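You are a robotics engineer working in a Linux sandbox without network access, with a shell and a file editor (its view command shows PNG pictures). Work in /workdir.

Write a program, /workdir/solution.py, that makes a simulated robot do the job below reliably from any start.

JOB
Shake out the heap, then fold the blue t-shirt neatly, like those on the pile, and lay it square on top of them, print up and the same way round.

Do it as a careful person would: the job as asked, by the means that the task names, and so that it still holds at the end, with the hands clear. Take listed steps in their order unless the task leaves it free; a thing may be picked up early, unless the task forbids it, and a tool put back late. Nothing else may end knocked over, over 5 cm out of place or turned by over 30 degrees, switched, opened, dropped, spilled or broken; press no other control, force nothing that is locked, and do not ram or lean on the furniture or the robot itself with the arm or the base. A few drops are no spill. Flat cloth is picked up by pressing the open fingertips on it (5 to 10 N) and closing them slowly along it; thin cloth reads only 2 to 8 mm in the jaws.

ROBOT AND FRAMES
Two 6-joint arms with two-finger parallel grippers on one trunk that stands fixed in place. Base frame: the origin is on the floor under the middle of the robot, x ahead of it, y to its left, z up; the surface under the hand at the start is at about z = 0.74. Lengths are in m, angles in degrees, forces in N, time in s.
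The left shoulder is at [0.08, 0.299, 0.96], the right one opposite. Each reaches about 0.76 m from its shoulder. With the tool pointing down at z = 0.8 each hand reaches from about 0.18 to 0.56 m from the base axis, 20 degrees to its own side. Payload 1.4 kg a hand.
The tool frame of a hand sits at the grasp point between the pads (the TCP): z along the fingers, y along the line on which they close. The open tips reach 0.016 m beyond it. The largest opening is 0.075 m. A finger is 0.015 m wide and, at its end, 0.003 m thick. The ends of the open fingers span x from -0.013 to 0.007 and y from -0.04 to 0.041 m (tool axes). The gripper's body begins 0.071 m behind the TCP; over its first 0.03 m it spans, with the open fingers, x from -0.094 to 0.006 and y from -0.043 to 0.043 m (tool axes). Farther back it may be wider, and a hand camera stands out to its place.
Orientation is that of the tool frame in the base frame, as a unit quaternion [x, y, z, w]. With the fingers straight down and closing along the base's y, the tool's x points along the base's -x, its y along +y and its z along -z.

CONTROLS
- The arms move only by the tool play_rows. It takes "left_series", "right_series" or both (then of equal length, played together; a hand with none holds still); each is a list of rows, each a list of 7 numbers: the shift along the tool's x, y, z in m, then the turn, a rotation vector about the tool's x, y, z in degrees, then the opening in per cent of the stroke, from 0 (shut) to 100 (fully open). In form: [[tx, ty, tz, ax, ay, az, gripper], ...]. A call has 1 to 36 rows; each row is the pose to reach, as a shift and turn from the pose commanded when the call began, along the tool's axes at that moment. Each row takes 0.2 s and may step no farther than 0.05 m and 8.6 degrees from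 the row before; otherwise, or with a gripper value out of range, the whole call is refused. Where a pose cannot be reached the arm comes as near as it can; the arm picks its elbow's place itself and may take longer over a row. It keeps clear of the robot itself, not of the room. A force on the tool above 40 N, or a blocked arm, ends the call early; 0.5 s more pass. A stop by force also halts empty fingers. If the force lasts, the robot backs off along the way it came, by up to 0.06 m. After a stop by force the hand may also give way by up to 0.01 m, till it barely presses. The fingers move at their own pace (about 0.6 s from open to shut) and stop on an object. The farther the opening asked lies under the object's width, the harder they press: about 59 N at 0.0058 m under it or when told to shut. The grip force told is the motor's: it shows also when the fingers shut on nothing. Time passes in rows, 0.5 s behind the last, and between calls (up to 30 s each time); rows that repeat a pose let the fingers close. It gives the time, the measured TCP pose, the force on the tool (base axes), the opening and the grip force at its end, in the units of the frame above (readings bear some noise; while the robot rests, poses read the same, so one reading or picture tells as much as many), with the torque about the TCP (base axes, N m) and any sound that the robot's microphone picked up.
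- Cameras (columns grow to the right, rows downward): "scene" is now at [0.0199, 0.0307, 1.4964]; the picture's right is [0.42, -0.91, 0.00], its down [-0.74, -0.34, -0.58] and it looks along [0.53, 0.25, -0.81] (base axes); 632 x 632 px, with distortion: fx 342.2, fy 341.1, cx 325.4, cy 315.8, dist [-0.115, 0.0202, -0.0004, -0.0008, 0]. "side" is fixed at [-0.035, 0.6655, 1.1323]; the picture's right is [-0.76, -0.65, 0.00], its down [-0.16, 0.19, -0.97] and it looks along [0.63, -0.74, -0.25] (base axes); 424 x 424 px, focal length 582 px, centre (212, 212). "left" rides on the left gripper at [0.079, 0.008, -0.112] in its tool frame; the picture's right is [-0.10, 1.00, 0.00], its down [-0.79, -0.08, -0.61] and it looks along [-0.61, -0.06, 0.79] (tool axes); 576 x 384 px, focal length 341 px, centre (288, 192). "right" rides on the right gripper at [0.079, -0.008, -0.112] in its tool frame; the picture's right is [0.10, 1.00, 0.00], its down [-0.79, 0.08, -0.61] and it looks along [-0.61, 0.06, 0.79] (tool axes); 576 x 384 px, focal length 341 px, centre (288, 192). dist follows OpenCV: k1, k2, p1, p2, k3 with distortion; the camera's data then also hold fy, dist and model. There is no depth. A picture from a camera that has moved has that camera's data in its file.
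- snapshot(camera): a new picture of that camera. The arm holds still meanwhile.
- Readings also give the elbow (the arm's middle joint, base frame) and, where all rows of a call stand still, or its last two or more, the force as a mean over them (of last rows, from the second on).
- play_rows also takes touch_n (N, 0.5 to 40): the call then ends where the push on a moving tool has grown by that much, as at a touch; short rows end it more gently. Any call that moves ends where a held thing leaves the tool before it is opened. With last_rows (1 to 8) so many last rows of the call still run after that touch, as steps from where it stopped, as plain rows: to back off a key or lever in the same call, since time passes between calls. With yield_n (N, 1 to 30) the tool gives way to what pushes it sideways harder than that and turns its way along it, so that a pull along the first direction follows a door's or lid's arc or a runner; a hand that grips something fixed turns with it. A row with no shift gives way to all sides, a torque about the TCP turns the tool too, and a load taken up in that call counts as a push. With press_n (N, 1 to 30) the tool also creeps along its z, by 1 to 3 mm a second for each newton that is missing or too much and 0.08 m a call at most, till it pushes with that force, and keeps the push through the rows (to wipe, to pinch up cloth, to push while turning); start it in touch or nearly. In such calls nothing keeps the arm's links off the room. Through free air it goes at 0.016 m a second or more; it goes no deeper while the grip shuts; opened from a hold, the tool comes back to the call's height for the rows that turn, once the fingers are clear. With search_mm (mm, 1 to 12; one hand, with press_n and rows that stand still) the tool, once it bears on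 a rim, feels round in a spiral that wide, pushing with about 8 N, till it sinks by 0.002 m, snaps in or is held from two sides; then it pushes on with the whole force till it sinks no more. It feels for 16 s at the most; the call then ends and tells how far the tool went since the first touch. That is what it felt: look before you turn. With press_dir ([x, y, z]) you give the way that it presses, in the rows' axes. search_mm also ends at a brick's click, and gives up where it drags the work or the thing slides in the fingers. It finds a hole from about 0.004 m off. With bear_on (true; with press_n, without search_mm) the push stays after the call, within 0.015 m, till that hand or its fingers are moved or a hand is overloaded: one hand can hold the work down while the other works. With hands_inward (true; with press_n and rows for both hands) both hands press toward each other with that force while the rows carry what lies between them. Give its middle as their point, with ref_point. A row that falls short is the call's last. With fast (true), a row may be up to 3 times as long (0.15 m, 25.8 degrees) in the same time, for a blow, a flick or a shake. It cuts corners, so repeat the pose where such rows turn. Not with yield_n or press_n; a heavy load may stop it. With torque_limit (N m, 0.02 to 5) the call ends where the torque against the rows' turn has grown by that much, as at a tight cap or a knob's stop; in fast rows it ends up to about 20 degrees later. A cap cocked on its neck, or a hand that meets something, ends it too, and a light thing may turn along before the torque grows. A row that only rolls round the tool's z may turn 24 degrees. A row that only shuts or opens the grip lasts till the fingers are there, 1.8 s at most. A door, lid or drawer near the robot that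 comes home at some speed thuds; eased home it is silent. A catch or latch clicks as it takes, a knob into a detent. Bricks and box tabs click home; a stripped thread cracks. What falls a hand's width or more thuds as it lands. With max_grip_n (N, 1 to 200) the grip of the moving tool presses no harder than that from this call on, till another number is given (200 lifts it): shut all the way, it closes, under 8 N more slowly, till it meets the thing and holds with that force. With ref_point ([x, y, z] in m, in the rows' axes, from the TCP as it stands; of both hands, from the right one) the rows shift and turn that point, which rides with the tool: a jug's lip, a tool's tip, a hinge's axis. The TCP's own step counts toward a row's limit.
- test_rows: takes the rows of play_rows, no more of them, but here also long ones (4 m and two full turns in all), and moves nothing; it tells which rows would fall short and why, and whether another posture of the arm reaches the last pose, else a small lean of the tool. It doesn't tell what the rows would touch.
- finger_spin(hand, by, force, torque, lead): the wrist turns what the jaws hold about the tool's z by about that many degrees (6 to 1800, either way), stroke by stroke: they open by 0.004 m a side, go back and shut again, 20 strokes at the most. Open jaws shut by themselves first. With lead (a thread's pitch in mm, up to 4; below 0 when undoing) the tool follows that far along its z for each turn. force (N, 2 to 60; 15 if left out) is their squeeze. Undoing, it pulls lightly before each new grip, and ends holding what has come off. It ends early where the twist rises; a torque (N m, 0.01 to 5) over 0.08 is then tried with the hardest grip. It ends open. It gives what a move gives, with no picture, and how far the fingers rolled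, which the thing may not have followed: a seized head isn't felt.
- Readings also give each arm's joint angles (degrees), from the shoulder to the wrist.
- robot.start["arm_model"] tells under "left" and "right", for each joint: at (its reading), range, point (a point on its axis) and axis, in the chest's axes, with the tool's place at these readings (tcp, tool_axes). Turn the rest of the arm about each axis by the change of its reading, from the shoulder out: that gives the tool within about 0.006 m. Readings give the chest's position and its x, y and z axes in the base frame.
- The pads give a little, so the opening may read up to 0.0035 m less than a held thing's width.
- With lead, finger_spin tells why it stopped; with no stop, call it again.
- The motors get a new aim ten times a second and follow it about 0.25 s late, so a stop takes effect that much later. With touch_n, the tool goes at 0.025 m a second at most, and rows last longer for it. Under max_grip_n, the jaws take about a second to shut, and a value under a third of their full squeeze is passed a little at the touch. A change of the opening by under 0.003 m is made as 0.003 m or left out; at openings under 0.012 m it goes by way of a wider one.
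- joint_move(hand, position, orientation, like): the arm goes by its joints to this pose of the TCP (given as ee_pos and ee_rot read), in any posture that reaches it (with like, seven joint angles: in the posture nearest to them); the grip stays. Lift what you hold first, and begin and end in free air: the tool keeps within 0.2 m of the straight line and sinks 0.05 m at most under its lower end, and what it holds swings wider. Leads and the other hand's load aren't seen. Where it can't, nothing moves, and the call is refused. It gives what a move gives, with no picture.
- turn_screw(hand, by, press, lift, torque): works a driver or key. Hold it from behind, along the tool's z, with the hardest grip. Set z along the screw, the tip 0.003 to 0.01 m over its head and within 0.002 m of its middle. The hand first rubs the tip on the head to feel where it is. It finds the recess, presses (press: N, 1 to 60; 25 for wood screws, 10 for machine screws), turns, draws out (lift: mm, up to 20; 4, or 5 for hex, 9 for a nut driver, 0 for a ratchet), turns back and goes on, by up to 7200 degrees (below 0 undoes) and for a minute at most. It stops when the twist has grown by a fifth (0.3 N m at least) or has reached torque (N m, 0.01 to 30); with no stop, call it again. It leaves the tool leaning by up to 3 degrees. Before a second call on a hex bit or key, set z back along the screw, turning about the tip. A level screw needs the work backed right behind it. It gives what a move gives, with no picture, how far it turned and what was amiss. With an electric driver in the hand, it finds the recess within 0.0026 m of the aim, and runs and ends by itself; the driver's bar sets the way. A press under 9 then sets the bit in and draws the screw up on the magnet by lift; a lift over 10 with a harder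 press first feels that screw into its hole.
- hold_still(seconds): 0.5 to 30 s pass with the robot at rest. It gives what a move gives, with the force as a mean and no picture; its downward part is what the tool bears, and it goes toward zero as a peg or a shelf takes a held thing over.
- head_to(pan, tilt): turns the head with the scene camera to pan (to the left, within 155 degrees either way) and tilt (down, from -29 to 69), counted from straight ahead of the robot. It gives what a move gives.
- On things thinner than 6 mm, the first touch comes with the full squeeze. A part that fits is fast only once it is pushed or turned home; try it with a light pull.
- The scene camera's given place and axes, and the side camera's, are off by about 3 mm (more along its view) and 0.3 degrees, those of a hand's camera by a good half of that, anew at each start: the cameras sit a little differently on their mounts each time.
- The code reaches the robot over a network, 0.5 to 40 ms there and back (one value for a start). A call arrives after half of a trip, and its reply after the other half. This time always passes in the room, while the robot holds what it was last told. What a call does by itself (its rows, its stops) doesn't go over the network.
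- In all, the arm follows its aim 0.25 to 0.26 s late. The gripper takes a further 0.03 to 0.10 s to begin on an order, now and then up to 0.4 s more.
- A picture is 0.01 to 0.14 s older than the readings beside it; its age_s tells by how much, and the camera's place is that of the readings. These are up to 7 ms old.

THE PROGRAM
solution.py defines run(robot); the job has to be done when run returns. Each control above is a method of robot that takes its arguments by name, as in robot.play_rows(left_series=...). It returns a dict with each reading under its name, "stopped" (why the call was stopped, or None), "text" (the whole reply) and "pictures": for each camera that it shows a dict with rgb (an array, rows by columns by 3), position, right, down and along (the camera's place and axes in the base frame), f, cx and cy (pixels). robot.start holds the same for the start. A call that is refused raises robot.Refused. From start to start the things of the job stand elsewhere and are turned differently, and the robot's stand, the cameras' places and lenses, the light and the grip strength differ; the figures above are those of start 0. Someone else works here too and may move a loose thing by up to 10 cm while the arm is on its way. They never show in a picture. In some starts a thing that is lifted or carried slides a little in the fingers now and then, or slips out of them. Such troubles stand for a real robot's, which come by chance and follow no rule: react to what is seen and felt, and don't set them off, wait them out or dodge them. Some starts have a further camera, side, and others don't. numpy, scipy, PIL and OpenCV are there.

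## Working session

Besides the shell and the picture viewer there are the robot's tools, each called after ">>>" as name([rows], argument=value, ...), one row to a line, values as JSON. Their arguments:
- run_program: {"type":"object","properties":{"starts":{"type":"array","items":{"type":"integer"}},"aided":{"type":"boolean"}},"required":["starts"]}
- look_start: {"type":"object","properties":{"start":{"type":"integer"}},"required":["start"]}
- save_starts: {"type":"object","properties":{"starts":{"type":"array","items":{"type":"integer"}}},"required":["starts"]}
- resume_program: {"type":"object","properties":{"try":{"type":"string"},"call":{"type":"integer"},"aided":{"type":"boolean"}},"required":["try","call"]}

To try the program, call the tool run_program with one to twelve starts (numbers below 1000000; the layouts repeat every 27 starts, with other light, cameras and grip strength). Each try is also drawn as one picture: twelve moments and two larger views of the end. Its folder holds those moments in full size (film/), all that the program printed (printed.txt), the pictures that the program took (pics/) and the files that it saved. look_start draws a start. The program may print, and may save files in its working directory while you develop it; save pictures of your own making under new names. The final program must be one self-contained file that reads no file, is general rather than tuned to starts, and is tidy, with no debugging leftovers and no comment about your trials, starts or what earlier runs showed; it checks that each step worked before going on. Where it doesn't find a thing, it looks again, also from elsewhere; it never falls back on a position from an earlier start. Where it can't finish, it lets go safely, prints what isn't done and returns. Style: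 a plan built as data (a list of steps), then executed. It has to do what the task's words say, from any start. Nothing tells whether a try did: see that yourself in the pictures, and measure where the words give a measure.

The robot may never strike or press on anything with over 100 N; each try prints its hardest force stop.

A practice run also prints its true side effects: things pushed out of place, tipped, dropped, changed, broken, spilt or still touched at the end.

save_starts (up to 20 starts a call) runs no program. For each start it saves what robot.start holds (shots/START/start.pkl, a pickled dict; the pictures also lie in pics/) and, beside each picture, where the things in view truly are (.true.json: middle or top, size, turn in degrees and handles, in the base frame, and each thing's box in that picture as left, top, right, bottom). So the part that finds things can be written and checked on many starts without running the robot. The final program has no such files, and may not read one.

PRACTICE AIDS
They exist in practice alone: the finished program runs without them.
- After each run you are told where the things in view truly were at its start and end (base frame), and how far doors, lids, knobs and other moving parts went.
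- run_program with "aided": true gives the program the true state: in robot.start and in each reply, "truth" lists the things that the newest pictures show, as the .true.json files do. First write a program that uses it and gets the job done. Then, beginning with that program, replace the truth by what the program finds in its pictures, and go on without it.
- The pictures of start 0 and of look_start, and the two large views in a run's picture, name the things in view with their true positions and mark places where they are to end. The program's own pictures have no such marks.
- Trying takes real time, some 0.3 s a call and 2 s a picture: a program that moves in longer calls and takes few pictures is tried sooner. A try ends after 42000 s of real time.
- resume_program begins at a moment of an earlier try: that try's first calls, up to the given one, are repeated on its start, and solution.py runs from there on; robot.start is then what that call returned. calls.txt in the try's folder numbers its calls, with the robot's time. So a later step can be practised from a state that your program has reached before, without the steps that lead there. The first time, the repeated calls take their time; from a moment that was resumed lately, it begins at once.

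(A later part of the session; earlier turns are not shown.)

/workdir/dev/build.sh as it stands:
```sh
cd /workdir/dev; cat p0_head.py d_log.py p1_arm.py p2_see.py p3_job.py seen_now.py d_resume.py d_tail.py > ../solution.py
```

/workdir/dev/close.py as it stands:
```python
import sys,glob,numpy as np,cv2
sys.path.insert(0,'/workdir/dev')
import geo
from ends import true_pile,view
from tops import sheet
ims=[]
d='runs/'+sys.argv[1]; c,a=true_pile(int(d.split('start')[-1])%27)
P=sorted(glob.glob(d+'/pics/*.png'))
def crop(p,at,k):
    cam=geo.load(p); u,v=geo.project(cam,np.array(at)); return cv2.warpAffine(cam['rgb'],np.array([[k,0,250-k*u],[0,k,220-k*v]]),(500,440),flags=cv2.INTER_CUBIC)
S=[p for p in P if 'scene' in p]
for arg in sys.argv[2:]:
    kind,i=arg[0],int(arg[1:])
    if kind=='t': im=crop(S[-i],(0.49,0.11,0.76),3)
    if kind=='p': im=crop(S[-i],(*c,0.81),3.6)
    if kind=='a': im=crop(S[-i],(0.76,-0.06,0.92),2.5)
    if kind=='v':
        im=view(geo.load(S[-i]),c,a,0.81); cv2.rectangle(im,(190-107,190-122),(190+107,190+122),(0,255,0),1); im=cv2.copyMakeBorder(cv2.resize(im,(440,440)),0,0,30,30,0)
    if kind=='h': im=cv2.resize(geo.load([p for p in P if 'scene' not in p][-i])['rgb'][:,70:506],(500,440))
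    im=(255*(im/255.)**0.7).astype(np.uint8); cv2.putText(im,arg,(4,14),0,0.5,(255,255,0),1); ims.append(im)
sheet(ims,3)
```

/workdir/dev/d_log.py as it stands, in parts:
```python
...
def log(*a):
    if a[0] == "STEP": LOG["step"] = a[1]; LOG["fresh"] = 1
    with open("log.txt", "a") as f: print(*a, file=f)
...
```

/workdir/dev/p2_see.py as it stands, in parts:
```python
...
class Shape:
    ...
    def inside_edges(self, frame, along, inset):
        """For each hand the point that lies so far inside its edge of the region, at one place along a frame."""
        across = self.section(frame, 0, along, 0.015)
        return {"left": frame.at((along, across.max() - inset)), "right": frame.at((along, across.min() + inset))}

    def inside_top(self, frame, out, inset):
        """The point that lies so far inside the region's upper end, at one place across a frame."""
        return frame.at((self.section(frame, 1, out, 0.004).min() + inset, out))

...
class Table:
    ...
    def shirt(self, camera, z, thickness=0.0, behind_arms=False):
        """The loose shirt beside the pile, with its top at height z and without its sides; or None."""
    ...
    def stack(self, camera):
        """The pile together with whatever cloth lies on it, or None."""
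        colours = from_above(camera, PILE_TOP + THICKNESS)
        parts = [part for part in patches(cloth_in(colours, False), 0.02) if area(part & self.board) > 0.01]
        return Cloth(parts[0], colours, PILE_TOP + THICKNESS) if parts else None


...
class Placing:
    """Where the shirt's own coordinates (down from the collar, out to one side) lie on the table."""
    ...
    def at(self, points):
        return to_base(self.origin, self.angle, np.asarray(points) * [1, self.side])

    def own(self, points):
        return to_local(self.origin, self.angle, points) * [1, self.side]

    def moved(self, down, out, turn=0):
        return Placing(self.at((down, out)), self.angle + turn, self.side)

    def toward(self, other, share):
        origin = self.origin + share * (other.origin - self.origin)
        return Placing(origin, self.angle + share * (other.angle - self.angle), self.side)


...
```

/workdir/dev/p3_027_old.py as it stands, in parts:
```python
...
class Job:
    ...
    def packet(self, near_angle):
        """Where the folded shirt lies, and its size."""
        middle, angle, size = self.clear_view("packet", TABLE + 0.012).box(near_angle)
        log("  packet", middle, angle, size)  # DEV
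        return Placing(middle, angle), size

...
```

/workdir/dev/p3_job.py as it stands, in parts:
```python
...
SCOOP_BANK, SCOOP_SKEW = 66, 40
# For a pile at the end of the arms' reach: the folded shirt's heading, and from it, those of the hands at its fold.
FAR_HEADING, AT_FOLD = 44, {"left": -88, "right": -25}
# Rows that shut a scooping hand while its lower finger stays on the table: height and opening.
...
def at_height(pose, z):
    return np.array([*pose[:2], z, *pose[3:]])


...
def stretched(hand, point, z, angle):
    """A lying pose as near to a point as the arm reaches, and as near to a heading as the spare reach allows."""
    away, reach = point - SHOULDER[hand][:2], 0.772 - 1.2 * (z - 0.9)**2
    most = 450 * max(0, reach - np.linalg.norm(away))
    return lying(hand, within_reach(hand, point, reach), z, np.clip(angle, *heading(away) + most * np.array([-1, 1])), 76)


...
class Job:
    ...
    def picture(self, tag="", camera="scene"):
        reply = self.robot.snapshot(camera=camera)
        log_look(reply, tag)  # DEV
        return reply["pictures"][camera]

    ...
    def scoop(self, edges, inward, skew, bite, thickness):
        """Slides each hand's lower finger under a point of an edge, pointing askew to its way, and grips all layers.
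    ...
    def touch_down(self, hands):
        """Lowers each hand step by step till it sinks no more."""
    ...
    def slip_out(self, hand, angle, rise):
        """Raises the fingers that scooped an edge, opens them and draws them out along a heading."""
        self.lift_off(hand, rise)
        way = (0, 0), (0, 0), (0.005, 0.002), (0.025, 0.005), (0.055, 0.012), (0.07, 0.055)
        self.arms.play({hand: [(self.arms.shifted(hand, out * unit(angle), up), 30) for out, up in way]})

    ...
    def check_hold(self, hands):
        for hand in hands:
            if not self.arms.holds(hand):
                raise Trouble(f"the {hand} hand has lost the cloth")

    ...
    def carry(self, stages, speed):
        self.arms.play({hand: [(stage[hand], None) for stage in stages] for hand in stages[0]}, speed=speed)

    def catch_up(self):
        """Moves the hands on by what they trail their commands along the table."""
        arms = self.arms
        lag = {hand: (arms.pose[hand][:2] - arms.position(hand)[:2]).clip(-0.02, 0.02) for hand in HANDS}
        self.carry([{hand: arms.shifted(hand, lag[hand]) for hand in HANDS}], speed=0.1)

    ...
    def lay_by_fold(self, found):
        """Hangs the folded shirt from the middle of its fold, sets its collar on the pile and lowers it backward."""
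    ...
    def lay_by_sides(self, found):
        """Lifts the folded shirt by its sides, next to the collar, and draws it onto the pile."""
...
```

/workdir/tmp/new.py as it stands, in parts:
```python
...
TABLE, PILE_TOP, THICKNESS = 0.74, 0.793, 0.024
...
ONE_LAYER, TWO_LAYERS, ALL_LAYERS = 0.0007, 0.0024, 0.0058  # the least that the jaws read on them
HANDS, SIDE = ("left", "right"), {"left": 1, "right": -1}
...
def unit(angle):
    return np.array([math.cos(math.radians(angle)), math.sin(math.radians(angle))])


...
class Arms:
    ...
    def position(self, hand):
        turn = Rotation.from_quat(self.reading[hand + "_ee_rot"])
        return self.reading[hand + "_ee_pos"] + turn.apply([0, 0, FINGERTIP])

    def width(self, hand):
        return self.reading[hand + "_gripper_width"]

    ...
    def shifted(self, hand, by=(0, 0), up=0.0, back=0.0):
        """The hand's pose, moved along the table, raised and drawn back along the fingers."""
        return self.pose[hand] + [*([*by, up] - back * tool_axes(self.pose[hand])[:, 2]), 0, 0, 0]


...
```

```bash
cd /workdir && cmp solution.py keep/solution_076.py && echo same && for d in runs/076_*; do echo $d $(tail -1 $d/calls.txt | cut -c1-100); done; ls runs | tail -8; sed -n 585,615p dev/p3_job.py; sed -n 735,900p dev/p3_job.py
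```

```text
same
runs/076_start349 267 469.9 s snapshot
runs/076_start351 328 619.0 s snapshot
runs/076_start353 139 258.7 s snapshot
runs/076_start354 226 463.2 s snapshot
runs/076_start355 123 225.4 s snapshot
runs/076_start356 241 489.8 s snapshot
runs/076_start358 119 214.2 s snapshot
runs/076_start360 131 249.6 s snapshot
runs/076_start362 145 269.9 s snapshot
runs/076_start364 141 254.2 s snapshot
076_start356
076_start358
076_start360
076_start362
076_start364
077_start364
078_start364
079_start364

    def strip_is_near(self):
        found = self.is_strip()
        reach = SHOULDER_REACH + 0.025 + 0.02 * self.draws
        return found if found and distance(self.shoulders(found[0])["right"], SHOULDER["right"][:2]) < reach else None

    def pile_is_far(self):
        """Whether the right hand cannot hold the shirt by its side on the pile."""
        return distance(to_base(*self.table.pile, (0.064, -0.09)), SHOULDER["right"][:2]) > 0.68

    def is_packet(self):
        shirt = self.shirt
        if shirt.sun_area < 0.0042:
            return None
        middle, angle, size = shirt.box(heading(shirt.points.mean(axis=0) - shirt.sun))
        packet = Placing(middle, angle)
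        sticking_out = (np.abs(packet.own(shirt.outline)) - size / 2).max()
        log("  packet", middle, angle, size, "fill %.2f out %.3f" % (shirt.area / size.prod(), sticking_out), packet.own(shirt.sun))  # DEV
        square = shirt.area > 0.86 * size.prod() and sticking_out < 0.015
        neat = square and np.all(np.abs(size - FOLDED) < self.tolerance())
        return (packet, size) if neat and abs(packet.own(shirt.sun)[1]) < 0.025 else None

    def packet_points_away(self):
        found = self.is_packet()
        if found and self.pile_is_far():
            return found if abs(found[0].angle - FAR_HEADING) < 18 else None
        turned = found and abs(found[0].angle - PACKET_HEADING) < 20
        return found if turned and self.way_to_room(found[0]) < 0.045 else None

    def lies_on_pile(self):
        stack = not self.shirt and self.grown_pile()
        first = self.arms.pose["left"]
        last = first + [*(swung(point, turn + 2) - point), 0, turn, 0, 0]
        self.carry([{"left": at_height(pose, TABLE + 0.012)} for pose in (first, last, last)], speed=0.1)
        self.release(["left"], press=0.015)

    def fold_in_half(self, found):
        """Takes the shoulders, draws the strip taut by them and lays them on the corners of the hem."""
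        def on_arc(hand, share, height):
            return at_height(first[hand] + share * (last[hand] - first[hand]), TABLE + height - last_errors[hand][2])

        arms, shirt, (strip, length) = self.arms, self.shirt, found
        self.halvings += 1
        angle, shoulders, draw = strip.angle, self.shoulders(strip), 0.05 * unit(strip.angle + 180)
        log("  shoulders", shoulders)  # DEV
        leans = {"left": (angle + 65, 25), "right": (angle + 100, 15)}
        last_errors = self.sight(self.grips(shirt.inside_edges(strip, length - 0.115, 0.03), leans))
        errors = self.pinch_exactly(shoulders, {"left": (angle + 65, 3), "right": (angle + 122, 20)})
        first = {hand: arms.pose[hand] + [*draw, 0, 0, 0, 0] for hand in HANDS}
        self.carry([{hand: at_height(poses[hand], TABLE + 0.022 - errors[hand][2]) for hand in HANDS}
                    for poses in (arms.pose, first)], speed=0.15)
        drawn = self.follow(shirt.template(strip, (0.185, -1)), strip.moved(-0.05, 0))
        hem = drawn.moved(length - 0.002, strip.own(sum(shirt.inside_edges(strip, length - 0.05, 0).values()) / 2)[1])
        held = {hand: (arms.position(hand) + errors[hand])[:2] for hand in HANDS}
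        log("  hem", hem.origin, hem.angle, [hem.own(held[hand]) for hand in HANDS], [strip.own(shoulders[hand]) for hand in HANDS])  # DEV
        middle = (hem.own(sum(held.values()) / 2) + strip.own(sum(shoulders.values()) / 2))[1] / 2 - 0.01
        span = max(distance(*held.values()), distance(*shoulders.values())) + 0.008
        last = {}
        for hand, bank in zip(HANDS, (0, 30)):
            landing = hem.at((0.004 * SIDE[hand] - strip.own(shoulders[hand])[0], middle + SIDE[hand] * span / 2))
            last[hand] = np.array([*landing - last_errors[hand][:2], 0, *leans[hand], bank])
        self.carry([{hand: on_arc(hand, share, height) for hand in HANDS} for share, height in HALVING], speed=0.2)
        self.catch_up()
        self.check_hold(HANDS)
        self.picture("draped")  # DEV
        self.brush_off(hem.angle, [(0.015, 0.008), (0.055, 0.014), (0.06, 0.06)])
        self.picture("draped")  # DEV
        self.comb(hem.moved(0.015, 0), 0.11, last_errors["left"])

    def turn_packet(self, found):
        """Draws the folded shirt round by a corner till the collar points away and there is room beside it."""
        arms, (packet, size) = self.arms, found
        if self.pile_is_far() and packet.angle > PACKET_HEADING - 20 and self.way_to_room(packet) < 0.045:
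            return self.turn_farther(packet, size)
        corner, inward = packet.at((-size[0] / 2, size[1] / 2 - 0.04)), packet.angle + 15
        self.scoop({"left": corner}, {"left": inward}, 0, 0.028, ONE_LAYER)
        start, pivot, turn = arms.pose["left"][:2], packet.at((-0.02, -0.115)), PACKET_HEADING - packet.angle
        poses = [lying("left", to_base(pivot, share * turn, start - pivot), TABLE + 0.02,
                       inward + share * turn, SCOOP_BANK - 46 * share) for share in np.linspace(0, 1, 5)]
        way = self.way_to_room(Placing(to_base(pivot, turn, packet.origin - pivot), PACKET_HEADING))
        log("  turned", to_base(pivot, turn, packet.origin - pivot), "way", way)  # DEV
        poses.append(poses[-1] + [*way * unit(PACKET_HEADING + DRAG_HEADING), 0, 0, 0, 0])
        self.carry([{"left": pose} for pose in poses], speed=0.15)
        self.picture("draped")  # DEV
        self.slip_out("left", PACKET_HEADING + 180, 0.004)

    def turn_farther(self, packet, size):
        """Draws the fold's right end round till the fold faces the right arm."""
        corner, inward = self.shirt.inside_edges(packet, -0.01, 0)["right"], packet.angle + 90
        felt, _ = self.scoop({"right": corner}, {"right": inward}, SCOOP_SKEW, 0.04, TWO_LAYERS)
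        start, pivot, turn = self.arms.pose["right"][:2], packet.at((0.03, 0.085)), FAR_HEADING + 3 - packet.angle
        self.carry([{"right": lying("right", to_base(pivot, share * turn, start - pivot), felt["right"] + 0.02,
                                    inward - SCOOP_SKEW + share * turn, SCOOP_BANK)}
                    for share in np.linspace(0, 1, 5)], speed=0.15)
        self.picture("draped")  # DEV
        self.slip_out("right", FAR_HEADING - 115, 0.004)

    def lay_on_pile(self, found):
        (self.lay_by_fold if self.pile_is_far() else self.lay_by_sides)(found)

    def lay_by_fold(self, found):
        """Hangs the folded shirt from the middle of its fold, sets its collar on the pile and lowers it backward."""
        def stage(frame, height, laid):
            """The pose that has the shirt so high over a frame, with a share of it laid down."""
            point = frame.at(held + [(length - 0.025) * (1 - laid), 0])
            z = felt["right"] + height + 0.018 + (length - 0.026) * (1 - laid**1.3)
            point = within_reach("right", point, 0.77 - 1.2 * (z - 0.9)**2)
            return {"right": lying("right", point, z, frame.angle, 74) + [0, 0, 0, 0, skew, 0]}

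        arms, (packet, size), rise, pile = self.arms, found, PILE_TOP - TABLE, Placing(*self.table.pile)
        skew = np.clip(pile.angle - heading(pile.at((0.085, 0)) - SHOULDER["right"][:2]) - 4, 0, 30)
        fold = self.shirt.inside_top(packet, self.shirt.section(packet, 0, 0.035 - size[0] / 2, 0.015).mean(), 0)
        felt, _ = self.scoop({"right": fold}, {"right": packet.angle}, skew, 0.028, TWO_LAYERS)
        self.carry([{"right": at_height(arms.shifted("right", -0.008 * unit(packet.angle)), felt["right"] + 0.016)}] * 2, speed=0.2)
        self.picture("scooped")  # DEV
        held = packet.own(arms.position("right")[:2])
        length, hanging = size[0] / 2 - held[0], packet.moved(-0.05, 0)
        log("  held", held, felt, length, skew)  # DEV
        self.carry([stage(packet, 0, laid) for laid in (1, 0.7, 0.4)] + [stage(hanging, rise + 0.035, 0)], speed=0.2)
        self.bare_pile, self.sun_due = self.table.stack(self.view), pile.at(packet.own(self.shirt.sun))
        self.carry([stage(hanging.toward(pile, share), rise + 0.035, 0) for share in (0.33, 0.67, 0.9, 1, 1)], speed=0.2)
        self.check_hold(["right"])
        self.picture("hanging")  # DEV
        self.carry([stage(pile, rise + 0.012 * laid, laid) for laid in np.linspace(0, 1, 7)], speed=0.18)
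        self.carry([{"right": arms.shifted("right", up=-0.025)}], speed=0.1)
        self.touch_down(["right"])
        self.picture("placed held")  # DEV
        self.slip_out("right", pile.angle - skew + 180, 0.012)

    def lay_by_sides(self, found):
        """Lifts the folded shirt by its sides, next to the collar, and draws it onto the pile."""
        def inward(frame, skew=SCOOP_SKEW):
            return {hand: frame.angle + (skew - 90) * SIDE[hand] for hand in HANDS}

        def stage(frame, height, laid, bank=SCOOP_BANK, lifted=1.0):
            """Poses that have the fold so high over a frame's origin, with a share of the shirt laid down."""
            poses = {}
            for hand, (length, out) in held.items():
                point = frame.at((laid * length - (1 - laid) * 0.037, out))
                z = felt[hand] + height + 0.018 + (length - 0.003) * (1 - laid**1.4)
                poses[hand] = lying(hand, point, z, inward(frame)[hand], bank)
                if hand not in flat:  # stretched out, this hand points away from its shoulder and curls its edge inward
                    curl = max(0.0, frame.angle - heading(point - SHOULDER[hand][:2])) * laid
                    point = within_reach(hand, to_base(point, frame.angle, (-0.014 * laid, 0.04 * laid)), 0.757)
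                    turn = [0, 0, 0, 12 + curl / 2, 0, -1 - curl]
                    poses[hand] = blend(poses[hand], facing(hand, point, z + 0.03 * laid, 80 - 20 * laid) + turn, lifted)
            return poses

        arms, (packet, size), rise, pile = self.arms, found, PILE_TOP - TABLE, Placing(*self.table.pile)
        flat = HANDS if distance(pile.at((0.064, -0.09)), SHOULDER["right"][:2]) < 0.68 else HANDS[:1]
        start, goal = packet.moved(-size[0] / 2, 0), pile.moved((0.004 if "right" in flat else -0.001) - size[0] / 2, 0)
        again, self.scoops = min(self.scoops, 3), self.scoops + 1
        sun = start.own(self.shirt.sun)  # the farther it lies from the fold, the shorter is the lower half
        edges = self.shirt.inside_edges(start, min(0.175, 0.212 - 0.7 * sun[0]) - 0.01 * (again % 2), 0)
        felt, bites = self.scoop(edges, inward(start, 0), SCOOP_SKEW, 0.042, ALL_LAYERS - 0.0005 * again)
        apart = {hand: (0.8 * bites[hand] - 0.012) * unit(start.angle + 90 * SIDE[hand]) for hand in HANDS}
        taut = {hand: at_height(arms.shifted(hand, apart[hand]), felt[hand] + 0.016) for hand in HANDS}
        self.carry([taut, taut], speed=0.2)
        start = start.moved(*start.own(sun_near(self.picture("scooped"), self.shirt.sun, TABLE + THICKNESS)) - sun)
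        held = {hand: start.own(arms.position(hand)[:2]) for hand in HANDS}
        aim = goal.moved(-0.003, 0.01, -2.5) if "right" in flat else goal.moved(0.001, 0.003, 3)
        log("  held", held, "sun", sun, felt)  # DEV
        hanging = start.moved(0.09, 0)
        self.carry([stage(start, 0, laid, lifted=1 - laid) for laid in (1, 0.7, 0.4)]
                   + [stage(hanging, rise + 0.03, 0)], speed=0.2)
        self.bare_pile, self.sun_due = self.table.stack(self.view), goal.at(sun)
        self.carry([stage(hanging.toward(aim, share), rise + 0.03, 0) for share in (0.33, 0.67, 0.9, 1, 1)], speed=0.2)
        for tolerance in (0.011, 0.015, math.inf):
            self.check_hold(HANDS)
            self.picture("hanging")  # DEV
            self.carry([stage(aim, rise + 0.012 * laid, laid, SCOOP_BANK + 8 * laid)
                        for laid in np.linspace(0, 1, 7)], speed=0.18)
            self.catch_up()
            self.carry([{hand: arms.shifted(hand, up=-0.025) for hand in flat}], speed=0.1)
            self.touch_down(flat)
            off = goal.own(sun_near(self.picture("placed held"), self.sun_due, PILE_TOP + THICKNESS)) - sun
            log("  off", (off * 1000).round())  # DEV
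            self.side_look("placed held")  # DEV
            if np.abs(off).max() < tolerance:
                break
            self.carry([{hand: arms.shifted(hand, up=0.04) for hand in HANDS}]
                       + [stage(aim, rise + 0.025, laid) for laid in (0.7, 0.4, 0.1)], speed=0.2)
            aim = aim.moved(*-0.8 * off.clip(-0.03, 0.03))
            self.carry([stage(aim, rise + 0.03, 0)] * 3, speed=0.2)
        if "right" not in flat:
            self.picture("placed held", "right")  # DEV
            self.uncurl(goal.angle - 103)
            self.picture("placed held")  # DEV
        for hand in reversed(flat):
            self.slip_out(hand, goal.angle + 90 * SIDE[hand], 0.012)
            self.picture("placed held")  # DEV
        self.side_look("placed held")  # DEV
        if "right" not in flat:
            self.park()
            self.picture("placed held")  # DEV
            self.pat(pile, felt["right"] + rise)
```

```bash
cd /workdir && grep -n "def scoop" -A42 dev/p3_job.py | cut -c1-150; grep -n "def slip_out" -A14 dev/p3_job.py; sed -n '/def uncurl/,/^    def [a-t]/p' dev/p3_job.py | head -40; sed -n 900,975p dev/p3_job.py; grep -n "held\|scoop\|stack\|overhang" runs/078_start364/log.txt | cut -c1-220
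```

```text
236:    def scoop(self, edges, inward, skew, bite, thickness):
237-        """Slides each hand's lower finger under a point of an edge, pointing askew to its way, and grips all layers.
238-
239-        A hand that catches too little goes farther in.
240-        Returns for each hand the height at which it feels the table, and how far in it went.
241-        """
242-        def under(hand, way, height):
243-            point = edges[hand] + way * unit(inward[hand]) - errors[hand][:2]
244-            return lying(hand, point, level[hand] + height, inward[hand] + skew * SIDE[hand])
245-
246-        def play(rows, speed=0.225):
247-            arms.play({hand: [(under(hand, way, height), opening) for way, height, opening in rows]
248-                       for hand in hands}, speed)
249-
250-        arms, errors = self.arms, {hand: self.expected_error(hand, edges[hand])[:3] for hand in edges}
251-        hands, level, bites = list(edges), {hand: TABLE - errors[hand][2] for hand in edges}, {}
252-        play([(-0.016, 0.12, 60)], speed=0.5)
253-        play([(-0.016, height, 60) for height in (0.065, 0.048, 0.036, 0.028, 0.022, 0.018)])
254-        self.touch_down(hands)
255-        level = {hand: arms.position(hand)[2] - 0.023 for hand in edges}
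256-        way_in = [(share * bite, 0.008, 60) for share in (-0.1, 0.15, 0.4, 0.65, 0.9, 0.9)]
257-        try:
258-            for depth in (bite, bite + 0.012, bite + 0.024):
259-                play(way_in + [(depth, height, opening) for height, opening in SCOOP_CLOSING])
260-                bites.update(dict.fromkeys(hands, depth))
261-                hands = [hand for hand in hands if arms.width(hand) < thickness]
262-                if not hands:
263-                    return level, bites
264-                self.picture("scooped")  # DEV
265-                way_in = [(depth, height, opening) for height, opening in SCOOP_CLOSING[-3::-1]]
266-                way_in += [(depth + more, 0.008, 60) for more in (0.004, 0.01, 0.01)]
267-            raise Trouble("the fingers do not catch all layers")
268-        except Trouble:
269-            for hand in edges:
270-                self.slip_out(hand, inward[hand] + 180, 0.004)
271-            raise
272-
273-    def touch_down(self, hands):
274-        """Lowers each hand step by step till it sinks no more."""
275-        arms = self.arms
276-        for _ in range(5):
277-            heights = {hand: arms.position(hand)[2] for hand in hands}
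278-            arms.play({hand: [(arms.shifted(hand, up=-0.007), None)] for hand in hands})
293:    def slip_out(self, hand, angle, rise):
294-        """Raises the fingers that scooped an edge, opens them and draws them out along a heading."""
295-        self.lift_off(hand, rise)
296-        way = (0, 0), (0, 0), (0.005, 0.002), (0.025, 0.005), (0.055, 0.012), (0.07, 0.055)
297-        self.arms.play({hand: [(self.arms.shifted(hand, out * unit(angle), up), 30) for out, up in way]})
298-
299-    def uncurl(self, angle):
300-        """Rolls the right hand flat as it takes its edge along a heading, and lets the edge slide from the fingers."""
301-        def rolled(way, up, share, opening):
302-            flat = stretched_right(pose[:2] + way * unit(angle), 0.731 + 0.027 * share, pose[2] + up)
303-            return np.append(flat[:3], blend(pose, flat, share)[3:]), opening
304-
305-        pose = self.arms.pose["right"]
306-        self.arms.play({"right": [rolled(*waypoint) for waypoint in UNCURLING]}, speed=0.15)
307-
    def uncurl(self, angle):
        """Rolls the right hand flat as it takes its edge along a heading, and lets the edge slide from the fingers."""
        def rolled(way, up, share, opening):
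            flat = stretched_right(pose[:2] + way * unit(angle), 0.731 + 0.027 * share, pose[2] + up)
            return np.append(flat[:3], blend(pose, flat, share)[3:]), opening

        pose = self.arms.pose["right"]
        self.arms.play({"right": [rolled(*waypoint) for waypoint in UNCURLING]}, speed=0.15)

    def check_hold(self, hands):

    def side_look(self, tag):  # DEV
        try: self.table.pile[0][0] < 0.6 and log_look(self.robot.snapshot(camera="side"), tag)  # DEV
        except self.robot.Refused: pass  # DEV

    def let_go(self):
        """Lowers whatever is held onto the table, opens the hands and takes them clear."""
        arms = self.arms
        for _ in range(4):
            try:
                empty = [hand for hand in HANDS if arms.opening[hand] < 10 and not arms.holds(hand)]
                if empty:
                    arms.play({hand: [(None, 50)] for hand in empty})
                holding = [hand for hand in HANDS if arms.holds(hand)]
                if self.spreading and any(arms.pose[hand][2] > 0.82 for hand in holding):
                    places = {"left": self.spreading.at((0.4, 0.1)), "right": self.spreading.at((0.12, 0.1))}
                    self.carry([{hand: facing(hand, places[hand], TABLE + 0.04) for hand in holding}], speed=0.3)
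                if holding:
                    self.release(holding)
                    self.hem_toward = None
                return self.park()
            except (Trouble, self.robot.Refused):
                continue


# Each step: its name, its action, the check that shows it done, and how often it may be tried in a row.
PLAN = [
    ("find the pile and the shirt", Job.survey, Job.sees_things, 3),
    ("bring the shirt in front of the robot", Job.fetch, Job.lies_beside_pile, 5),
    ("shake out the heap", Job.shake_out, Job.is_shaken, 5),
    ("spread the shirt", Job.spread, Job.shows_hem, 40),
    ("swing it out flat", Job.lay_by_hem, Job.lies_flat, 5),
    ("turn it on its back", Job.turn_on_back, Job.lies_on_back, 3),
    ("fold its far side in", Job.fold_far_side, Job.has_one_side_in, 3),
    ("fold its near side in", Job.fold_near_side, Job.is_strip, 3),
    ("draw it closer", Job.draw_closer, Job.strip_is_near, 4),
    ("fold it in half", Job.fold_in_half, Job.is_packet, 3),
    ("turn it round", Job.turn_packet, Job.packet_points_away, 4),
    ("lay it on the pile", Job.lay_on_pile, Job.lies_on_pile, 5),
]
ON_TABLE, FRESH_START, MOST_ACTIONS = range(1, len(PLAN) - 1), 3, 90


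def next_step(job, tried):
    """The step that follows the last one whose result is in view, and what that one's check has found."""
    def check(step):
        try:
            return (step not in ON_TABLE or job.shirt and job.sun_due is None) and PLAN[step][2](job)
        except Trouble:
            return None

    step, found = next(((step + 1, found) for step in range(tried, -1, -1) if (found := check(step))), (0, None))
    if step == tried + 1 and step in ON_TABLE and (ahead := check(step)):
        return step + 1, ahead
    return step, found


def run(robot):
    robot = Counting(robot)  # DEV
    job, step, found, tries = Job(robot), 0, None, 0
    LOG["job"] = job  # DEV
    for _ in range(MOST_ACTIONS):
        name, action, _, most_tries = PLAN[step]
        log("STEP", name, "t", job.arms.reading["time"])  # DEV
        print(f"{job.arms.reading['time']:.0f} s: {name}")
        try:
            action(job, found)
        except (Trouble, robot.Refused) as trouble:
            print(f"Could not {name}: {trouble}.")
            log("TROUBLE", trouble)  # DEV
        LOG["tag"] = TAGS[step]  # DEV
        job.look()
        if step == 0 and robot.start["time"] > 0: step = resume(job)  # DEV
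        tried, (step, found) = step, next_step(job, step)
        if step == len(PLAN):
            print("The shirt lies folded on the pile.")
54:  #24 LOOK scooped {'centre': [0.51, 0.102, 0.752], 'top_z': 0.773, 'own_corners': [[0.555, 0.208, 0.75], [0.591, 0.139, 0.752], [0.493, 0.121, 0.752], [0.569, 0.078, 0.754]], 'lies_open': 0.28, 'neck': [0.625, 0.163,
55:  held {'left': array([-0.081,  0.086]), 'right': array([-0.083, -0.037])} {'left': 0.7298740313134264, 'right': 0.7511464353794128} 0.19944982769148256
76:  #33 LOOK placed held {'centre': [0.71, -0.135, 0.806], 'top_z': 0.829, 'own_corners': [[0.702, -0.009, 0.799], [0.749, -0.08, 0.811], [0.708, -0.116, 0.803], [0.776, -0.078, 0.811]], 'lies_open': 0.29, 'neck': [0.81
93:  stack overhang 0.053 sun 0.0068 added 0.0081 [ 0.001 -0.   ]
```

```bash
cd /workdir && python3 dev/close.py 078_start364 t5 t4 a3 p2 p1 v1 >/dev/null 2>&1
```

```text
(no output)
```

View /workdir/tmp/a.jpg

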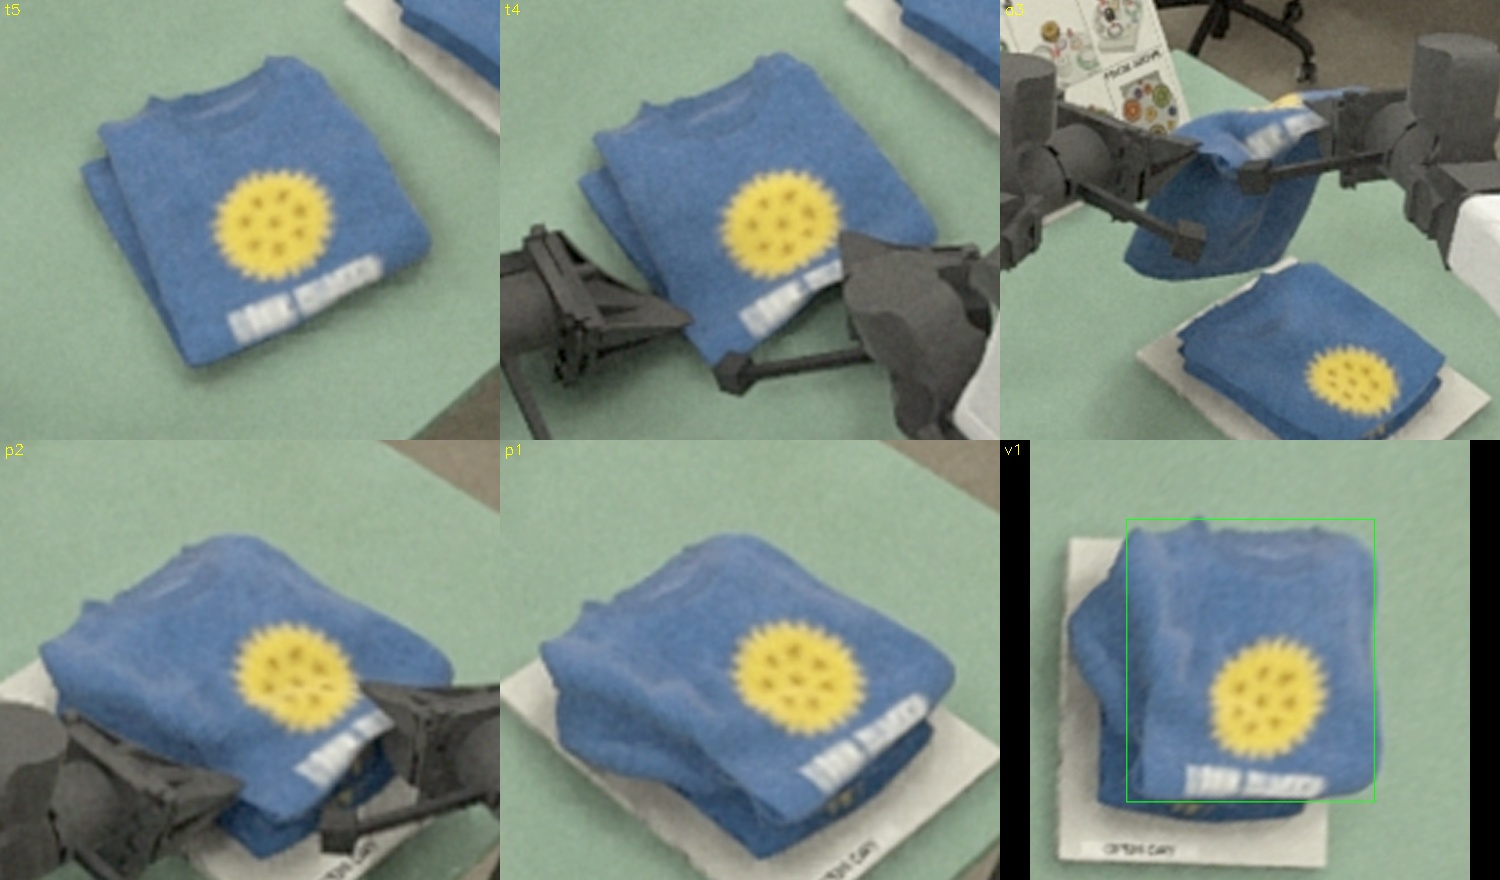

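```bash
cd /workdir && cp dev/p3_job.py dev/p3_079_old.py && python3 - <<'E'
s=open('dev/p3_job.py').read()
a=s.index('    def lay_by_fold(self, found):'); b=s.index('    def lay_by_sides(self, found):')
new='''    def lay_by_fold(self, found):
        """Lifts the folded shirt by its fold, sets its collar on the pile's far edge and lowers it backward."""
        def stage(frame, height, laid):
            """Poses that have the shirt so high over a frame, with a share of it laid down."""
            ahead, up = (length - 0.022) * (1 - laid), height + 0.018 + (length - 0.018) * (1 - laid**1.3)
            return {hand: stretched(hand, frame.at(point + [ahead, 0]), felt[hand] + up, frame.angle + AT_FOLD[hand])
                    for hand, point in held.items()}

        arms, (packet, size), rise, pile = self.arms, found, PILE_TOP - TABLE, Placing(*self.table.pile)
        side = self.shirt.inside_edges(packet, 0.018 - size[0] / 2, 0)["left"]
        fold = self.shirt.inside_top(packet, -0.03, -0.018)
        inward = {"left": packet.angle - 62, "right": packet.angle + AT_FOLD["right"]}
        pointing = {hand: packet.angle + AT_FOLD[hand] for hand in HANDS}
        felt, _ = self.scoop({"left": side, "right": fold}, inward, pointing, 0.04, TWO_LAYERS)
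        apart = {"left": 0.01 * unit(packet.angle + 100), "right": 0.003 * unit(packet.angle - 90)}
        taut = {hand: at_height(arms.shifted(hand, apart[hand]), felt[hand] + 0.016) for hand in HANDS}
        self.carry([taut, taut], speed=0.2)
        self.picture("scooped")  # DEV
        held = {hand: packet.own(arms.position(hand)[:2]) for hand in HANDS}
        length, hanging = size[0] / 2 - sum(held.values())[0] / 2, packet.moved(-0.05, 0)
        log("  held", held, felt, length, [arms.width(hand) for hand in HANDS])  # DEV
        self.carry([stage(packet, 0, laid) for laid in (1, 0.7, 0.4)] + [stage(hanging, rise + 0.03, 0)], speed=0.2)
        self.bare_pile, self.sun_due = self.table.stack(self.view), pile.at(packet.own(self.shirt.sun))
        self.carry([stage(hanging.toward(pile, share), rise + 0.03, 0) for share in CROSSING], speed=0.2)
        self.check_hold(HANDS)
        self.picture("hanging")  # DEV
        self.carry([stage(pile, rise + 0.012 * laid, laid) for laid in np.linspace(0, 1, 7)], speed=0.18)
        self.catch_up()
        self.carry([{hand: arms.shifted(hand, up=-0.025) for hand in HANDS}], speed=0.1)
        self.touch_down(HANDS)
        self.picture("placed held")  # DEV
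        for hand in reversed(HANDS):
            self.slip_out(hand, pile.angle + AT_FOLD[hand] + 180, 0.012)

'''
s=s[:a]+new+s[b:]
def sub(o,n,c=1):
    global s
    assert s.count(o)==c,(o,s.count(o))
    s=s.replace(o,n)
sub('def scoop(self, edges, inward, skew, bite, thickness):','def scoop(self, edges, inward, pointing, bite, thickness):')
sub('''"""Slides each hand's lower finger under a point of an edge, pointing askew to its way, and grips all layers.''','''"""Slides each hand's lower finger under a point of an edge, pointing along a heading, and grips all layers.''')
sub('level[hand] + height, inward[hand] + skew * SIDE[hand])','level[hand] + height, pointing[hand])')
sub('{"left": inward}, 0, 0.028, ONE_LAYER)','{"left": inward}, {"left": inward}, 0.028, ONE_LAYER)')
sub('{"right": inward}, SCOOP_SKEW, 0.04, TWO_LAYERS)','{"right": inward}, {"right": inward - SCOOP_SKEW}, 0.04, TWO_LAYERS)')
sub('inward(start, 0), SCOOP_SKEW, 0.042','inward(start, 0), inward(start), 0.042')
sub('for share in (0.33, 0.67, 0.9, 1, 1)]','for share in CROSSING]')
sub('FAR_HEADING, AT_FOLD =','CROSSING = 0.33, 0.67, 0.9, 1, 1\nFAR_HEADING, AT_FOLD =')
open('dev/p3_job.py','w').write(s)
E
grep -n "self.scoop(" dev/p3_job.py; sed -n 1,32p dev/p3_job.py; grep -n "def inside_top" -A8 dev/p2_see.py; sh dev/build.sh; time (DX=-0.014 DY=-0.04 timeout 50 python3 dev/mock2.py 13 pile 2>&1 | tail -12)
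```

```text
780:        self.scoop({"left": corner}, {"left": inward}, {"left": inward}, 0.028, ONE_LAYER)
794:        felt, _ = self.scoop({"right": corner}, {"right": inward}, {"right": inward - SCOOP_SKEW}, 0.04, TWO_LAYERS)
818:        felt, _ = self.scoop({"left": side, "right": fold}, inward, pointing, 0.04, TWO_LAYERS)
864:        felt, bites = self.scoop(edges, inward(start, 0), inward(start), 0.042, ALL_LAYERS - 0.0005 * again)


# ---------------------------------------------------------------- the job

PARK = {"left": np.array([0.17, 0.55, 0.965, 60, 5, 0]), "right": np.array([0.17, -0.55, 0.965, -60, 5, 0])}
STRIP_WIDTH, SHOULDER_REACH, PACKET_HEADING, DRAG_HEADING = 0.21, 0.615, -6, 150
# Rows of the swing that lays the shirt out: place along the shirt, height, and share of the hands' turn.
FLING = [(0.34, 0.54, 0), (0.22, 0.53, 0), (0.1, 0.53, 0), (0.1, 0.515, 0), (0.1, 0.43, 0.03), (0.165, 0.33, 0.16),
         (0.24, 0.26, 0.3), (0.3, 0.2, 0.44), (0.35, 0.145, 0.58), (0.39, 0.095, 0.72), (0.42, 0.055, 0.85),
         (0.44, 0.028, 0.95), (0.452, 0.012, 1)]
# Waypoints for turning the shirt over by a held line: way still to go, height, and bank of the hands.
TURN_OVER = [(0.44, 0.43, 15), (0.36, 0.35, 15), (0.15, 0.165, 15), (0.06, 0.08, 15), (0.0, 0.012, 15)]
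TURN_FOLDED = [(0.4, 0.385, 15), (0.3, 0.29, 15), (0.15, 0.165, 15), (0.06, 0.08, 15), (0.0, 0.012, 15)]
# Waypoints for folding the strip in half: share of the way, and height.
HALVING = [(0.1, 0.1), (0.3, 0.16), (0.5, 0.17), (0.7, 0.135), (0.9, 0.07), (1, 0.022)]
SCOOP_BANK, SCOOP_SKEW = 66, 40
# For a pile at the end of the arms' reach: the folded shirt's heading, and from it, those of the hands at its fold.
CROSSING = 0.33, 0.67, 0.9, 1, 1
FAR_HEADING, AT_FOLD = 44, {"left": -88, "right": -25}
# Rows that shut a scooping hand while its lower finger stays on the table: height and opening.
SCOOP_CLOSING = [(0.008, 50), (0.007, 40), (0.006, 30), (0.004, 20), (0.002, 10), (-0.002, 0), (-0.002, 0)]
# Waypoints that lay a curled edge out flat: way outward, rise, share of the hand's turn, and opening.
UNCURLING = [(0.015, 0.009, 0.2, 0), (0.03, 0.008, 0.4, 0), (0.043, 0, 0.56, 0), (0.043, 0, 0.56, 22),
             (0.085, -0.02, 0.8, 30), (0.135, -0.02, 1, 30), (0.155, 0.05, 1, 30)]
# Where each pat that settles that edge begins and ends, from the middle of the pile.
PATS = [((0.055, -0.085), (0.075, -0.082)), ((-0.055, -0.085), (-0.073, -0.082)), ((0.01, -0.085), (0.01, -0.09))]
# How far the shirt may be drawn toward the robot before its near side is folded in.
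DRAWS = np.arange(0.04, 0.125, 0.01)


def at_height(pose, z):
    return np.array([*pose[:2], z, *pose[3:]])
147:    def inside_top(self, frame, out, inset):
148-        """The point that lies so far inside the region's upper end, at one place across a frame."""
149-        return frame.at((self.section(frame, 1, out, 0.004).min() + inset, out))
150-
151-    def template(self, frame, least):
152-        """The part of the outline that lies beyond a point of a frame, along both its axes."""
153-        own = frame.own(self.outline[::10])
154-        return Template(*[pair for pair in zip(own, own[1:]) if np.all(pair[0] > least)])
155-
survey ok 2s cpu0.6 d0 a6 g35 | far ok 17s cpu0.8 d24 a64 g35 | near ok 17s cpu0.6 d0 a54 g35 | closer ok 9s cpu0.1 d0 a9 g35 | half ok 23s cpu0.3 d0 a30 g35 | turn ok 19s cpu0.1 d0 a15 g35 | turn2 ok 20s cpu0.1 d0 a20 g35 | pile ok 35s cpu0.4 d0 a10 g35 | 
    l [  0.35   0.13   0.79  41.8    0.   -66.  ] [ 0.  0.  0. -6. -6.  0.] 0.097
    l [  0.35   0.13   0.78  41.8    0.   -66.  ] [ 0.  0.  0. -6. -6.  0.] 0.097
    l [  0.35   0.13   0.77  41.8    0.   -66.  ] [ 0.  0.  0. -6. -6.  0.] 0.097
    l [  0.35   0.13   0.76  41.8    0.   -66.  ] [ 0.  0.  0. -6. -6.  0.] 0.097
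    l [  0.35   0.13   0.76  41.8    0.   -66.  ] [ 0.  0.  0. -6. -6.  0.] 0.097
    l [  0.36   0.12   0.71  41.8    0.   -66.  ] [ 0.  0.  0. -6. -6.  0.] 0.092
    l [  0.4    0.11   0.72  41.8    0.   -76.  ] [ 0.  0.  0. -6. -6.  6.] 0.070
LAYOUT 13 flat [0.36 0.46] -72.0 down [0.43 0.44] -68.0 strip [0.36 0.38] -68.0 pile [ 0.72 -0.14] 45
real	0m4.005s
user	0m3.795s
sys	0m0.339s
```

>>> resume_program(try="076_start364", call=96, aided=true)

```text
start 364: the program ran to its end; ended at 238 s after 40 calls; force stops 0; side effects: none; picture: runs/080_start364/film.png
truly, at the start (base frame, m): blue t-shirt middle [0.383, 0.284, 0.777], its own corners (two of the hem, then the upper outer ends) [[0.423, 0.341, 0.742], [0.412, 0.288, 0.742], [0.312, 0.199, 0.741], [0.348, 0.339, 0.745]], the middle of its top edge [0.355, 0.265, 0.797], 17% lying open; shirt board middle [0.71, -0.143, 0.746], turned -46.0 degrees; folded blue t-shirt middle [0.71, -0.136, 0.762], turned -47.0 degrees; folded blue t-shirt middle [0.719, -0.136, 0.783], turned -44.0 degrees
truly, at the end (base frame, m): blue t-shirt middle [0.705, -0.133, 0.806], its own corners (two of the hem, then the upper outer ends) [[0.697, -0.007, 0.8], [0.757, -0.074, 0.809], [0.705, -0.107, 0.807], [0.775, -0.105, 0.819]], the middle of its top edge [0.81, -0.057, 0.794], 30% lying open
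177 s: find the pile and the shirt
179 s: turn it round
198 s: lay it on the pile
238 s: bring the shirt in front of the robot
```

```bash
cd /workdir; grep -n "held\|stack\|packet" runs/080_start364/log.txt | cut -c1-260; python3 dev/close.py 080_start364 t5 t4 a3 p2 p1 v1 >/dev/null 2>&1; ls runs/080_start364/pics; cat dev/close.py
```

```text
10:  packet [0.446 0.123] -4.365629558923668 [0.238 0.214] fill 0.93 out 0.006 [-0.038  0.001]
11:  packet [0.446 0.123] -4.365629558923668 [0.238 0.214] fill 0.93 out 0.006 [-0.038  0.001]
34:  #17 LOOK packet {'centre': [0.517, 0.11, 0.752], 'top_z': 0.776, 'own_corners': [[0.566, 0.214, 0.75], [0.601, 0.145, 0.752], [0.5, 0.129, 0.752], [0.576, 0.084, 0.754]], 'lies_open': 0.29, 'neck': [0.635, 0.168, 0.742]}
35:  packet [0.527 0.119] 36.983444977192505 [0.233 0.222] fill 0.93 out 0.006 [-0.04 -0.  ]
55:  held {'left': array([-0.087,  0.087]), 'right': array([-0.095, -0.04 ])} {'left': 0.7305678302535251, 'right': 0.7518017191621907} 0.20792424898269912 [0.0062, 0.0081]
75:  #32 LOOK placed held {'centre': [0.705, -0.134, 0.805], 'top_z': 0.829, 'own_corners': [[0.697, -0.008, 0.8], [0.756, -0.075, 0.81], [0.704, -0.107, 0.807], [0.774, -0.106, 0.819]], 'lies_open': 0.29, 'neck': [0.809, -0.057, 0.794]}
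92:  stack overhang 0.055 sun 0.0066 added 0.0077 [-0.001  0.008]
122_scene.json
122_scene.png
126_scene.json
126_scene.png
127_scene.json
127_scene.png
134_scene.json
134_scene.png
140_scene.json
140_scene.png
148_scene.json
148_scene.png
151_scene.json
151_scene.png
156_scene.json
156_scene.png
165_scene.json
165_scene.png
import sys,glob,numpy as np,cv2
sys.path.insert(0,'/workdir/dev')
import geo
from ends import true_pile,view
from tops import sheet
ims=[]
d='runs/'+sys.argv[1]; c,a=true_pile(int(d.split('start')[-1])%27)
P=sorted(glob.glob(d+'/pics/*.png'))
def crop(p,at,k):
    cam=geo.load(p); u,v=geo.project(cam,np.array(at)); return cv2.warpAffine(cam['rgb'],np.array([[k,0,250-k*u],[0,k,220-k*v]]),(500,440),flags=cv2.INTER_CUBIC)
S=[p for p in P if 'scene' in p]
for arg in sys.argv[2:]:
    kind,i=arg[0],int(arg[1:])
    if kind=='t': im=crop(S[-i],(0.49,0.11,0.76),3)
    if kind=='p': im=crop(S[-i],(*c,0.81),3.6)
    if kind=='a': im=crop(S[-i],(0.76,-0.06,0.92),2.5)
    if kind=='v':
        im=view(geo.load(S[-i]),c,a,0.81); cv2.rectangle(im,(190-107,190-122),(190+107,190+122),(0,255,0),1); im=cv2.copyMakeBorder(cv2.resize(im,(440,440)),0,0,30,30,0)
    if kind=='h': im=cv2.resize(geo.load([p for p in P if 'scene' not in p][-i])['rgb'][:,70:506],(500,440))
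    im=(255*(im/255.)**0.7).astype(np.uint8); cv2.putText(im,arg,(4,14),0,0.5,(255,255,0),1); ims.append(im)
sheet(ims,3)
```

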